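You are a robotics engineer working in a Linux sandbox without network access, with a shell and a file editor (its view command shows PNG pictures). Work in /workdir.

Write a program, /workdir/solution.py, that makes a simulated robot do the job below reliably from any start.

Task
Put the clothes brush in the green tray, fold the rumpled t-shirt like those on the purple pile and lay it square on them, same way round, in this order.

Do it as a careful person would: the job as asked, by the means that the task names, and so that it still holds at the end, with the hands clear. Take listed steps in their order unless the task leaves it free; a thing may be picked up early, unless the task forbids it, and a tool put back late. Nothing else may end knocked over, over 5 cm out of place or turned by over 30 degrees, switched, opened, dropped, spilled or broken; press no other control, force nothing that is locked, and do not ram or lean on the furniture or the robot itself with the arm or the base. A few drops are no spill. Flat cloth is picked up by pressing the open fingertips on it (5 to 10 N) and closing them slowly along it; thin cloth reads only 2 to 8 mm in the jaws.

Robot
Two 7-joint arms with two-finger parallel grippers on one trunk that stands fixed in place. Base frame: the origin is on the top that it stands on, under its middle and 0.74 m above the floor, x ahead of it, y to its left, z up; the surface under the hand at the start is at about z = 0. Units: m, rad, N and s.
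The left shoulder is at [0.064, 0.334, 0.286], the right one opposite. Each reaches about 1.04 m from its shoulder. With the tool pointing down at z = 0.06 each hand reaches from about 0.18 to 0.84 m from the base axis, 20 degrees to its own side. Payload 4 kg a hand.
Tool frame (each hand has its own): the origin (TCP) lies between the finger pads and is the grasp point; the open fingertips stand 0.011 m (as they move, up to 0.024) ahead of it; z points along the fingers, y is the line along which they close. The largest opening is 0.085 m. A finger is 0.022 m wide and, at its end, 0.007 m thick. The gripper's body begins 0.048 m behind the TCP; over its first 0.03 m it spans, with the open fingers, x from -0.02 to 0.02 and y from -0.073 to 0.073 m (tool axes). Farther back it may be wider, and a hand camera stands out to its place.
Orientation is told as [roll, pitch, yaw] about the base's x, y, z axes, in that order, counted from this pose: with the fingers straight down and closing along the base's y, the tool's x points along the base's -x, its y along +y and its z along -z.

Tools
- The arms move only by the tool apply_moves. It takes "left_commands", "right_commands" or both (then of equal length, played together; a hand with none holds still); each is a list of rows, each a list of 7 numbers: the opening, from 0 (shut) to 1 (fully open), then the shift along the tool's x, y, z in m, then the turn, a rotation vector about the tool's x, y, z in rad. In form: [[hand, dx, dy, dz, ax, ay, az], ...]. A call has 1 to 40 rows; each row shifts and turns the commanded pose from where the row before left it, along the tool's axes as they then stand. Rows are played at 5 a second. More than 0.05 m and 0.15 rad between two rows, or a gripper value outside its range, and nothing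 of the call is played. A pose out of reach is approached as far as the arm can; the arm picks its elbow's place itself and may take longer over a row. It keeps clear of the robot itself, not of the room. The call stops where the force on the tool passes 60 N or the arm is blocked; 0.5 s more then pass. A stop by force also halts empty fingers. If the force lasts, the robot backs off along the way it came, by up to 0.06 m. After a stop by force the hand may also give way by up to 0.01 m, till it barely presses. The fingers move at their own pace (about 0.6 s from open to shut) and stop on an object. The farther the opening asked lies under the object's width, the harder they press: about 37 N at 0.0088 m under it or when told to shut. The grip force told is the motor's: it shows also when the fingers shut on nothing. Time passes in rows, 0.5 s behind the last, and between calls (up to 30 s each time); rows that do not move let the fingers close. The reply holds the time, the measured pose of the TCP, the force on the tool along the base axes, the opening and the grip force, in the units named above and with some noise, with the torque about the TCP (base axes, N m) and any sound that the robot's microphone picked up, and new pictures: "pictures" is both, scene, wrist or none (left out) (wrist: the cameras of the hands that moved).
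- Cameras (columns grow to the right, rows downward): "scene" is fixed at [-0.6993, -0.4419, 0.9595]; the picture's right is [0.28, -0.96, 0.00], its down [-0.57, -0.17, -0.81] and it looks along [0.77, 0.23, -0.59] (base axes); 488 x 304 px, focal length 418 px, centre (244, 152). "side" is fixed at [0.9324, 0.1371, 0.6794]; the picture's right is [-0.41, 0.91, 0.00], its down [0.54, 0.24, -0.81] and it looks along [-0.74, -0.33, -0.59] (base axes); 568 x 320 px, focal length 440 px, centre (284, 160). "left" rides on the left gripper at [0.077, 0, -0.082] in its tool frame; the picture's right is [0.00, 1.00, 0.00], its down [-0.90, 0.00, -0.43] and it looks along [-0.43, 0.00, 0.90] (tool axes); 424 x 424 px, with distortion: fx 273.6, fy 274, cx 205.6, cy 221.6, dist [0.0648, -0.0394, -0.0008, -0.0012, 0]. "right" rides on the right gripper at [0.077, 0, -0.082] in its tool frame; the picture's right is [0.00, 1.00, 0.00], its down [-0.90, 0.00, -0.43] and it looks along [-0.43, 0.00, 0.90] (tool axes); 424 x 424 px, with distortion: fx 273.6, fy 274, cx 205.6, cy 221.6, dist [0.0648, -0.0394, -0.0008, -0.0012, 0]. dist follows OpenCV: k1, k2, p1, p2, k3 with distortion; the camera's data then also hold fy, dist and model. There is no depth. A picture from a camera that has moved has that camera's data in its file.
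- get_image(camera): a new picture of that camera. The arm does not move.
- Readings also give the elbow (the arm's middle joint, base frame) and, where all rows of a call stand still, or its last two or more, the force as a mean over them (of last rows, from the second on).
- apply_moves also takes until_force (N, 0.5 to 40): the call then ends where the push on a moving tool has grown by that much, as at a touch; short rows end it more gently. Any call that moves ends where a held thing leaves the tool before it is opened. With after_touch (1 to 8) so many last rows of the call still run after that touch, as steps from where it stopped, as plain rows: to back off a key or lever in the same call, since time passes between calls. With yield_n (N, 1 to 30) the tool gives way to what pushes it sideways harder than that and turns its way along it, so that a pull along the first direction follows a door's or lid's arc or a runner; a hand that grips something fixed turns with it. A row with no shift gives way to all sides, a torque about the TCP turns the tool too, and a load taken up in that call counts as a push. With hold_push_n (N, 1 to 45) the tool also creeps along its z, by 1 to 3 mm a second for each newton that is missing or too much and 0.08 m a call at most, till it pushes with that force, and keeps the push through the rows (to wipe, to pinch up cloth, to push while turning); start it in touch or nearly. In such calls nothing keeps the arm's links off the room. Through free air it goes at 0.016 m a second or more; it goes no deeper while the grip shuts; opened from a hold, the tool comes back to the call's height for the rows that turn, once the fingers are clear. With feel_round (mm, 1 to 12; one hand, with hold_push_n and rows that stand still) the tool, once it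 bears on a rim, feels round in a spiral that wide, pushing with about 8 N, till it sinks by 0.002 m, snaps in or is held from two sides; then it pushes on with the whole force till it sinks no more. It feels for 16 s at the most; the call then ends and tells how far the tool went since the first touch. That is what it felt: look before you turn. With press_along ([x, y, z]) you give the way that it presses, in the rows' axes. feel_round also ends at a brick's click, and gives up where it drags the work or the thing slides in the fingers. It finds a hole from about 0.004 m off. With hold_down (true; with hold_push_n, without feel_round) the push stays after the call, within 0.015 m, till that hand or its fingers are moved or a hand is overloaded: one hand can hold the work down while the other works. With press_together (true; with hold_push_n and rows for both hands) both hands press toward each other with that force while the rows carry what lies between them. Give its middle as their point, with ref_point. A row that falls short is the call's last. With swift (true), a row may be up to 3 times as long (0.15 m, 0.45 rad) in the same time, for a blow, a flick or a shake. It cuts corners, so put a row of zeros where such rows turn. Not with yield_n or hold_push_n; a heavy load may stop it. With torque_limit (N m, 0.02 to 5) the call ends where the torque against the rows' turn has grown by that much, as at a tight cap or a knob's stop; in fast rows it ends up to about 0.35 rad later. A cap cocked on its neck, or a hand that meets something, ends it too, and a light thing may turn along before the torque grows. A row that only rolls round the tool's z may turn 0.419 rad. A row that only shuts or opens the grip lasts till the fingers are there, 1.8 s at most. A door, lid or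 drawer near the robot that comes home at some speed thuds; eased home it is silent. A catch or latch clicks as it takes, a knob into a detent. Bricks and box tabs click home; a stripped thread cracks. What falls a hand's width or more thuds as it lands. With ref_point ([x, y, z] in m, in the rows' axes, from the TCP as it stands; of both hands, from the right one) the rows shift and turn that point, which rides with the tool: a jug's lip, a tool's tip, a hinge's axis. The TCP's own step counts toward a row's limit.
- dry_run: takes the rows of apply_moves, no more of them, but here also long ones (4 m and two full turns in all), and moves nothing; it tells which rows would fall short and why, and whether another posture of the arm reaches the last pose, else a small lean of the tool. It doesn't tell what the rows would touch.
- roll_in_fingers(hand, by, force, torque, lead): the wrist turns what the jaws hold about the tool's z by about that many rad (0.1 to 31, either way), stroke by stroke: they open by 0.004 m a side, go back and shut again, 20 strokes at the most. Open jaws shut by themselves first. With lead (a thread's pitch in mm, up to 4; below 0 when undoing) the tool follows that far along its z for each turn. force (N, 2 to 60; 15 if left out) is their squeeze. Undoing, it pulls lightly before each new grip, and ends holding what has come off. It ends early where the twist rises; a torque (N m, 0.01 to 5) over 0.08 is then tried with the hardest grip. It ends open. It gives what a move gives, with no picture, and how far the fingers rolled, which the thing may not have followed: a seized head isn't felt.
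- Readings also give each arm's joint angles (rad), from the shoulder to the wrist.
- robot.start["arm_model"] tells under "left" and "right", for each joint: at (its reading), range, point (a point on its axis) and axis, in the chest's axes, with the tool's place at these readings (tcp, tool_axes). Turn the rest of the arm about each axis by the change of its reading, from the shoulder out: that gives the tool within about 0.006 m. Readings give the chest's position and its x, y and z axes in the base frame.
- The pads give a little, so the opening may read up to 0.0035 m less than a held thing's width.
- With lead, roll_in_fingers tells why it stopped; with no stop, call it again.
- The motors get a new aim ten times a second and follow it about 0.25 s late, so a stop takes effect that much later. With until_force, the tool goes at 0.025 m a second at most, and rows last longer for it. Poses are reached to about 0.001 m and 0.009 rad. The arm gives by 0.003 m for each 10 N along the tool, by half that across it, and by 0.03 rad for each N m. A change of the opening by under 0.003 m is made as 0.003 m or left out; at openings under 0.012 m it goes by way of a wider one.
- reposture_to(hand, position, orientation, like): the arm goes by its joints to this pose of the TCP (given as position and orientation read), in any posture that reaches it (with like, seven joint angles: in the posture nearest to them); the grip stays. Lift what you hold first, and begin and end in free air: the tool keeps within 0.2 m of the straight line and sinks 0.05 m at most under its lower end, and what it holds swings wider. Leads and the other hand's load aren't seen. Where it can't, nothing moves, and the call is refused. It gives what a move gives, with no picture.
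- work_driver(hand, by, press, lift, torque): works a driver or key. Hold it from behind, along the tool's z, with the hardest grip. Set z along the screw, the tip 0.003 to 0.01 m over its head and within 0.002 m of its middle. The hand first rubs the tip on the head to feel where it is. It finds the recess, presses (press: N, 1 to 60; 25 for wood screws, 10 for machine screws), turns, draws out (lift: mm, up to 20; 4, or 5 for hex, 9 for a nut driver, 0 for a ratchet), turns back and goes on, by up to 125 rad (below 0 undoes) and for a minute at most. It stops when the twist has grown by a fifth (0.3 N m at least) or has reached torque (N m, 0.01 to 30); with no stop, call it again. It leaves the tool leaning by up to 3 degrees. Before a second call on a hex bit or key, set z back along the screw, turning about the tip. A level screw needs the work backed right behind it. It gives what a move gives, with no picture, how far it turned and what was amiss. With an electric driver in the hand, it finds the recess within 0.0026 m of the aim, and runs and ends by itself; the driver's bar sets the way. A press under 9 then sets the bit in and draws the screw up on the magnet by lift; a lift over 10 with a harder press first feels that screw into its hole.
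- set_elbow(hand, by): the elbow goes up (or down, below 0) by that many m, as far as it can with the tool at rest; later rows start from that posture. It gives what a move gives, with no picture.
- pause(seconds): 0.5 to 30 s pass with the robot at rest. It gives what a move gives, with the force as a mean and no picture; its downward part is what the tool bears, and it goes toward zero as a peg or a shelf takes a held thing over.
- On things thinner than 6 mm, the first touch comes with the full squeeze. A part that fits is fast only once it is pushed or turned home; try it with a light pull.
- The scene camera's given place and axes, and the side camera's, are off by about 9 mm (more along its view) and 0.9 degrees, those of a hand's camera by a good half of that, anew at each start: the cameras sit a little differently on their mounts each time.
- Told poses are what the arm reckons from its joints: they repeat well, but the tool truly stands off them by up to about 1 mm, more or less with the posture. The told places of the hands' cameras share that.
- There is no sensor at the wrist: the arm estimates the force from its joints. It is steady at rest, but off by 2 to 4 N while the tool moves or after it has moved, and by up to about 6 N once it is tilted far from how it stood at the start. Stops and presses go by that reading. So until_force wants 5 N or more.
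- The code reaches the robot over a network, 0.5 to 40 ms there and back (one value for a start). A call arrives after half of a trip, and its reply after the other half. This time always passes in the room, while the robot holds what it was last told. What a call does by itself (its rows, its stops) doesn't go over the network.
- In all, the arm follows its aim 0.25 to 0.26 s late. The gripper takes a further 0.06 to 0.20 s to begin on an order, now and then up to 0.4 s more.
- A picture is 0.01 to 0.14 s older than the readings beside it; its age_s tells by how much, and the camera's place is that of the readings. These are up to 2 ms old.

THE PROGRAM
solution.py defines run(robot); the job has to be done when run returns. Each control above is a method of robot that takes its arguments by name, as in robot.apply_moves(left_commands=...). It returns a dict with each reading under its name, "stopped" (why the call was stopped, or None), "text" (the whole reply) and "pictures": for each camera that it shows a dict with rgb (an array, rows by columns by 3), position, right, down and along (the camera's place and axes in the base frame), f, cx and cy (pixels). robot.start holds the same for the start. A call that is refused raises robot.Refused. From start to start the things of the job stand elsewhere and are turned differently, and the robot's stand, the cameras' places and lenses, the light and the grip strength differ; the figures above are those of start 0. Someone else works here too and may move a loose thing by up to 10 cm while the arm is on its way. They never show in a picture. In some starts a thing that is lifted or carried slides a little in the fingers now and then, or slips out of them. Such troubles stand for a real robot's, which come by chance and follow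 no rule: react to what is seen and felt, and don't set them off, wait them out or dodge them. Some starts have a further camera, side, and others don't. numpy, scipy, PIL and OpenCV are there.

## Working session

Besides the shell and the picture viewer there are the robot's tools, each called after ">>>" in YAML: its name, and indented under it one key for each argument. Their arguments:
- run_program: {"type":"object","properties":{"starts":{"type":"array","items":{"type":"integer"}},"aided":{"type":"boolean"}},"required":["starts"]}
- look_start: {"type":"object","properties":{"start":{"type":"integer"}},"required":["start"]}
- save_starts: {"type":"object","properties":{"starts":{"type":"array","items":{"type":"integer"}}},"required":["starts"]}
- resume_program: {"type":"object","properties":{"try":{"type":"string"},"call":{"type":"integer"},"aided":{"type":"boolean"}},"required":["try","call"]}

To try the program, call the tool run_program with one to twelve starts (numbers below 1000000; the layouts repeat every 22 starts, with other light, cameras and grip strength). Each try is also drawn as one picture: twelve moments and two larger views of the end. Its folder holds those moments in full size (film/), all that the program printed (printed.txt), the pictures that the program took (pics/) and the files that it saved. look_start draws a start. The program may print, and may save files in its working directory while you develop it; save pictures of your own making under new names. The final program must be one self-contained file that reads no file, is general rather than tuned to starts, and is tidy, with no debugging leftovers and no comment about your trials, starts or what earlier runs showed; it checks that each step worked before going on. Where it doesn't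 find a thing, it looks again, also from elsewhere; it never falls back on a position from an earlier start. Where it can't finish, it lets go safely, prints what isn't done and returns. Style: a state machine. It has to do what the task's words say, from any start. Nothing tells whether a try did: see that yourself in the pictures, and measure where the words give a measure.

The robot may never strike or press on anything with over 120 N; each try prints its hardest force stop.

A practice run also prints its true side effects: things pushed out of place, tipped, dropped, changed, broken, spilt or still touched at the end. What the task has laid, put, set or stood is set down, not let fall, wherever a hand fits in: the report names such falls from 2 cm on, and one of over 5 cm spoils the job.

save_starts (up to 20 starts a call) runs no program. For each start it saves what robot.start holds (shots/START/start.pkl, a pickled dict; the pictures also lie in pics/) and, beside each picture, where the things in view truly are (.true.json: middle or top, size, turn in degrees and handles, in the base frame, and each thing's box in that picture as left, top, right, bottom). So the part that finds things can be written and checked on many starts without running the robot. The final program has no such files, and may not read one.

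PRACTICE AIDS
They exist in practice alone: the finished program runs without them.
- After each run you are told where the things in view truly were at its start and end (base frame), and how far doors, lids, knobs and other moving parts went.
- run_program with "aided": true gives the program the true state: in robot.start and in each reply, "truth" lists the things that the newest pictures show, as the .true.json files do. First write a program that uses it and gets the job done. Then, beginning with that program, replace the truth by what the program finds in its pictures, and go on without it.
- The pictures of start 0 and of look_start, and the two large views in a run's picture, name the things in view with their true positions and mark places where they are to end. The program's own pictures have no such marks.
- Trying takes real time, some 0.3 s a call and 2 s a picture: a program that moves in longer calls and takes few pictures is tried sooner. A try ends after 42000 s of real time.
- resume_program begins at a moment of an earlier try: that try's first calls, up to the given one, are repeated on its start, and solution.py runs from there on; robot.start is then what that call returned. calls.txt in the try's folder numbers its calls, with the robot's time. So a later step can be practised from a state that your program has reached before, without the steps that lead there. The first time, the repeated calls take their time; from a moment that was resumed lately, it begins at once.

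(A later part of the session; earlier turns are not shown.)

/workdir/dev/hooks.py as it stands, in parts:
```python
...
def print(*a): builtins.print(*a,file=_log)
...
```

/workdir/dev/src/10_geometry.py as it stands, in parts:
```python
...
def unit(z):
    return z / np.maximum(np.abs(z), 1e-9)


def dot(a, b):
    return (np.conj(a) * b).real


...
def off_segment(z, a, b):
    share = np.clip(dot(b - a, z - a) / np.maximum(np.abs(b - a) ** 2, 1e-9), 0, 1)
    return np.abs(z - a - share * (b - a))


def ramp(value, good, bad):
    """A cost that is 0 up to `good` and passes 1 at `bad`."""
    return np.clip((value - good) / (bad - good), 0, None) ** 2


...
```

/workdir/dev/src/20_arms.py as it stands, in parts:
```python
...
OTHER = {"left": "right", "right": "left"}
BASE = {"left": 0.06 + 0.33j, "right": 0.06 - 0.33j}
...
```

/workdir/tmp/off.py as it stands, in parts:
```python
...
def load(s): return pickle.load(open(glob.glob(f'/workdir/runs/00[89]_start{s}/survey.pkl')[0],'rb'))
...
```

```bash
cd /workdir && cat > tmp/t_cfit.py <<'E'
import pickle,numpy as np
for f in ('10_geometry','20_arms'): exec(open(f'/workdir/dev/src/{f}.py').read())
from scipy.optimize import differential_evolution
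d=pickle.load(open('/workdir/tmp/close.pkl','rb')); c=np.array([r[0] for r in d]); a=np.array([r[1] for r in d]); k=np.array([r[2] for r in d]); line=np.exp(1j*a)
for x in (0.25,0.45,0.65):
  for y in (0,0.24,0.48,0.6):
    m=np.abs(c-complex(x,y))<1e-6; print(x,y,' '.join('%4.1f'%v if v<50 else '  --' for v in k[m]))
def ease(h,p):
    reach=np.abs(p-BASE[h]); return np.minimum(9,ramp(reach,0.66,0.85)+ramp(reach,0.28,0.16)+ramp(off_segment(0,BASE[h],p),0.18,0.115)+ramp(off_segment(BASE[OTHER[h]],BASE[h],p),0.2,0.13))
L,R=c+0.07*line,c-0.07*line
def model(p):
    uL,uR=unit(BASE['left']-c),unit(BASE['right']-c); nat=unit(uL-uR); part=np.abs(uL-uR)/2
    apart=dot(nat,line)*p[5]+p[0]*part
    return ease('left',L)+ease('right',R)+ramp(apart,p[1],p[1]-p[2])+ramp(np.maximum(np.abs(L-BASE['left']),np.abs(R-BASE['right'])),p[3],p[3]+p[4])
t=np.minimum(k-np.percentile(k,3),8)
def loss(p): return np.mean((np.sqrt(np.clip(model(p),0,8)+.3)-np.sqrt(np.maximum(t,0)+.3))**2)
r=differential_evolution(loss,[(0,5),(0,4),(0.1,2),(0.6,0.9),(0.02,0.3),(1,1.001)],seed=0); print(r.x,r.fun,np.percentile(k,3))
m=model(r.x)
for lo,hi in((0,.5),(.5,1),(1,2),(2,4),(4,8),(8,999)):
    s=(m>=lo)&(m<hi); print(lo,hi,s.sum(),'unfit %.2f'%np.mean(k[s]>=50),'median %.1f'%np.median(k[s]))
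print([(np.round(c[i],2),int(np.degrees(a[i])),round(m[i],1)) for i in np.flatnonzero((m<2)&(k>10))])
E
python3 tmp/t_cfit.py
```

```text
0.25 0  0.9  1.3  1.6  3.8  4.9  1.3  0.6  0.7  5.1 11.9  7.9  0.7
0.25 0.24  0.9  1.0  1.2  2.7  7.5 10.7  5.3  3.4  5.0   --   --  6.0
0.25 0.48  7.7  8.3  2.2  0.8  1.3  5.9 10.5 20.8   --   --   --  6.9
0.25 0.6   -- 11.5  3.8  1.7  3.4   --   --   --   --   --   --   --
0.45 0  0.5  1.0  1.0  0.4  1.1  1.7  0.5  1.9  5.6  8.4  5.8  3.1
0.45 0.24  0.4  0.7  0.8  0.8  0.6  1.6  3.6  5.5  7.9   --  2.5  1.5
0.45 0.48  6.0  1.6  0.8  1.1  3.3  9.9   --   --   --   --   --  9.9
0.45 0.6   --   --   --   --   --   --   --   --   --   --   --   --
0.65 0  1.3  1.6  0.7  0.3  0.6  1.7  1.4  3.2  8.2 14.3  7.0  3.6
0.65 0.24  1.0  0.7  0.6  0.6  4.1  5.2  7.8  6.8   -- 10.5 10.4  4.1
0.65 0.48   --   --   --   --   --   --   --   --   --   --   --   --
0.65 0.6   --   --   --   --   --   --   --   --   --   --   --   --
[0.09194431 0.         0.37304629 0.6        0.15978606 1.0005348 ] 0.27711703349088695 0.5866453176246171
0 0.5 82 unfit 0.00 median 0.9
0.5 1 27 unfit 0.00 median 1.3
1 2 45 unfit 0.00 median 2.5
2 4 68 unfit 0.16 median 4.0
4 8 124 unfit 0.29 median 8.4
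8 999 158 unfit 0.85 median 50.0
[(np.complex128(0.25+0.24j), 150, np.float64(1.3)), (np.complex128(0.35+0.36j), 180, np.float64(1.9))]
```

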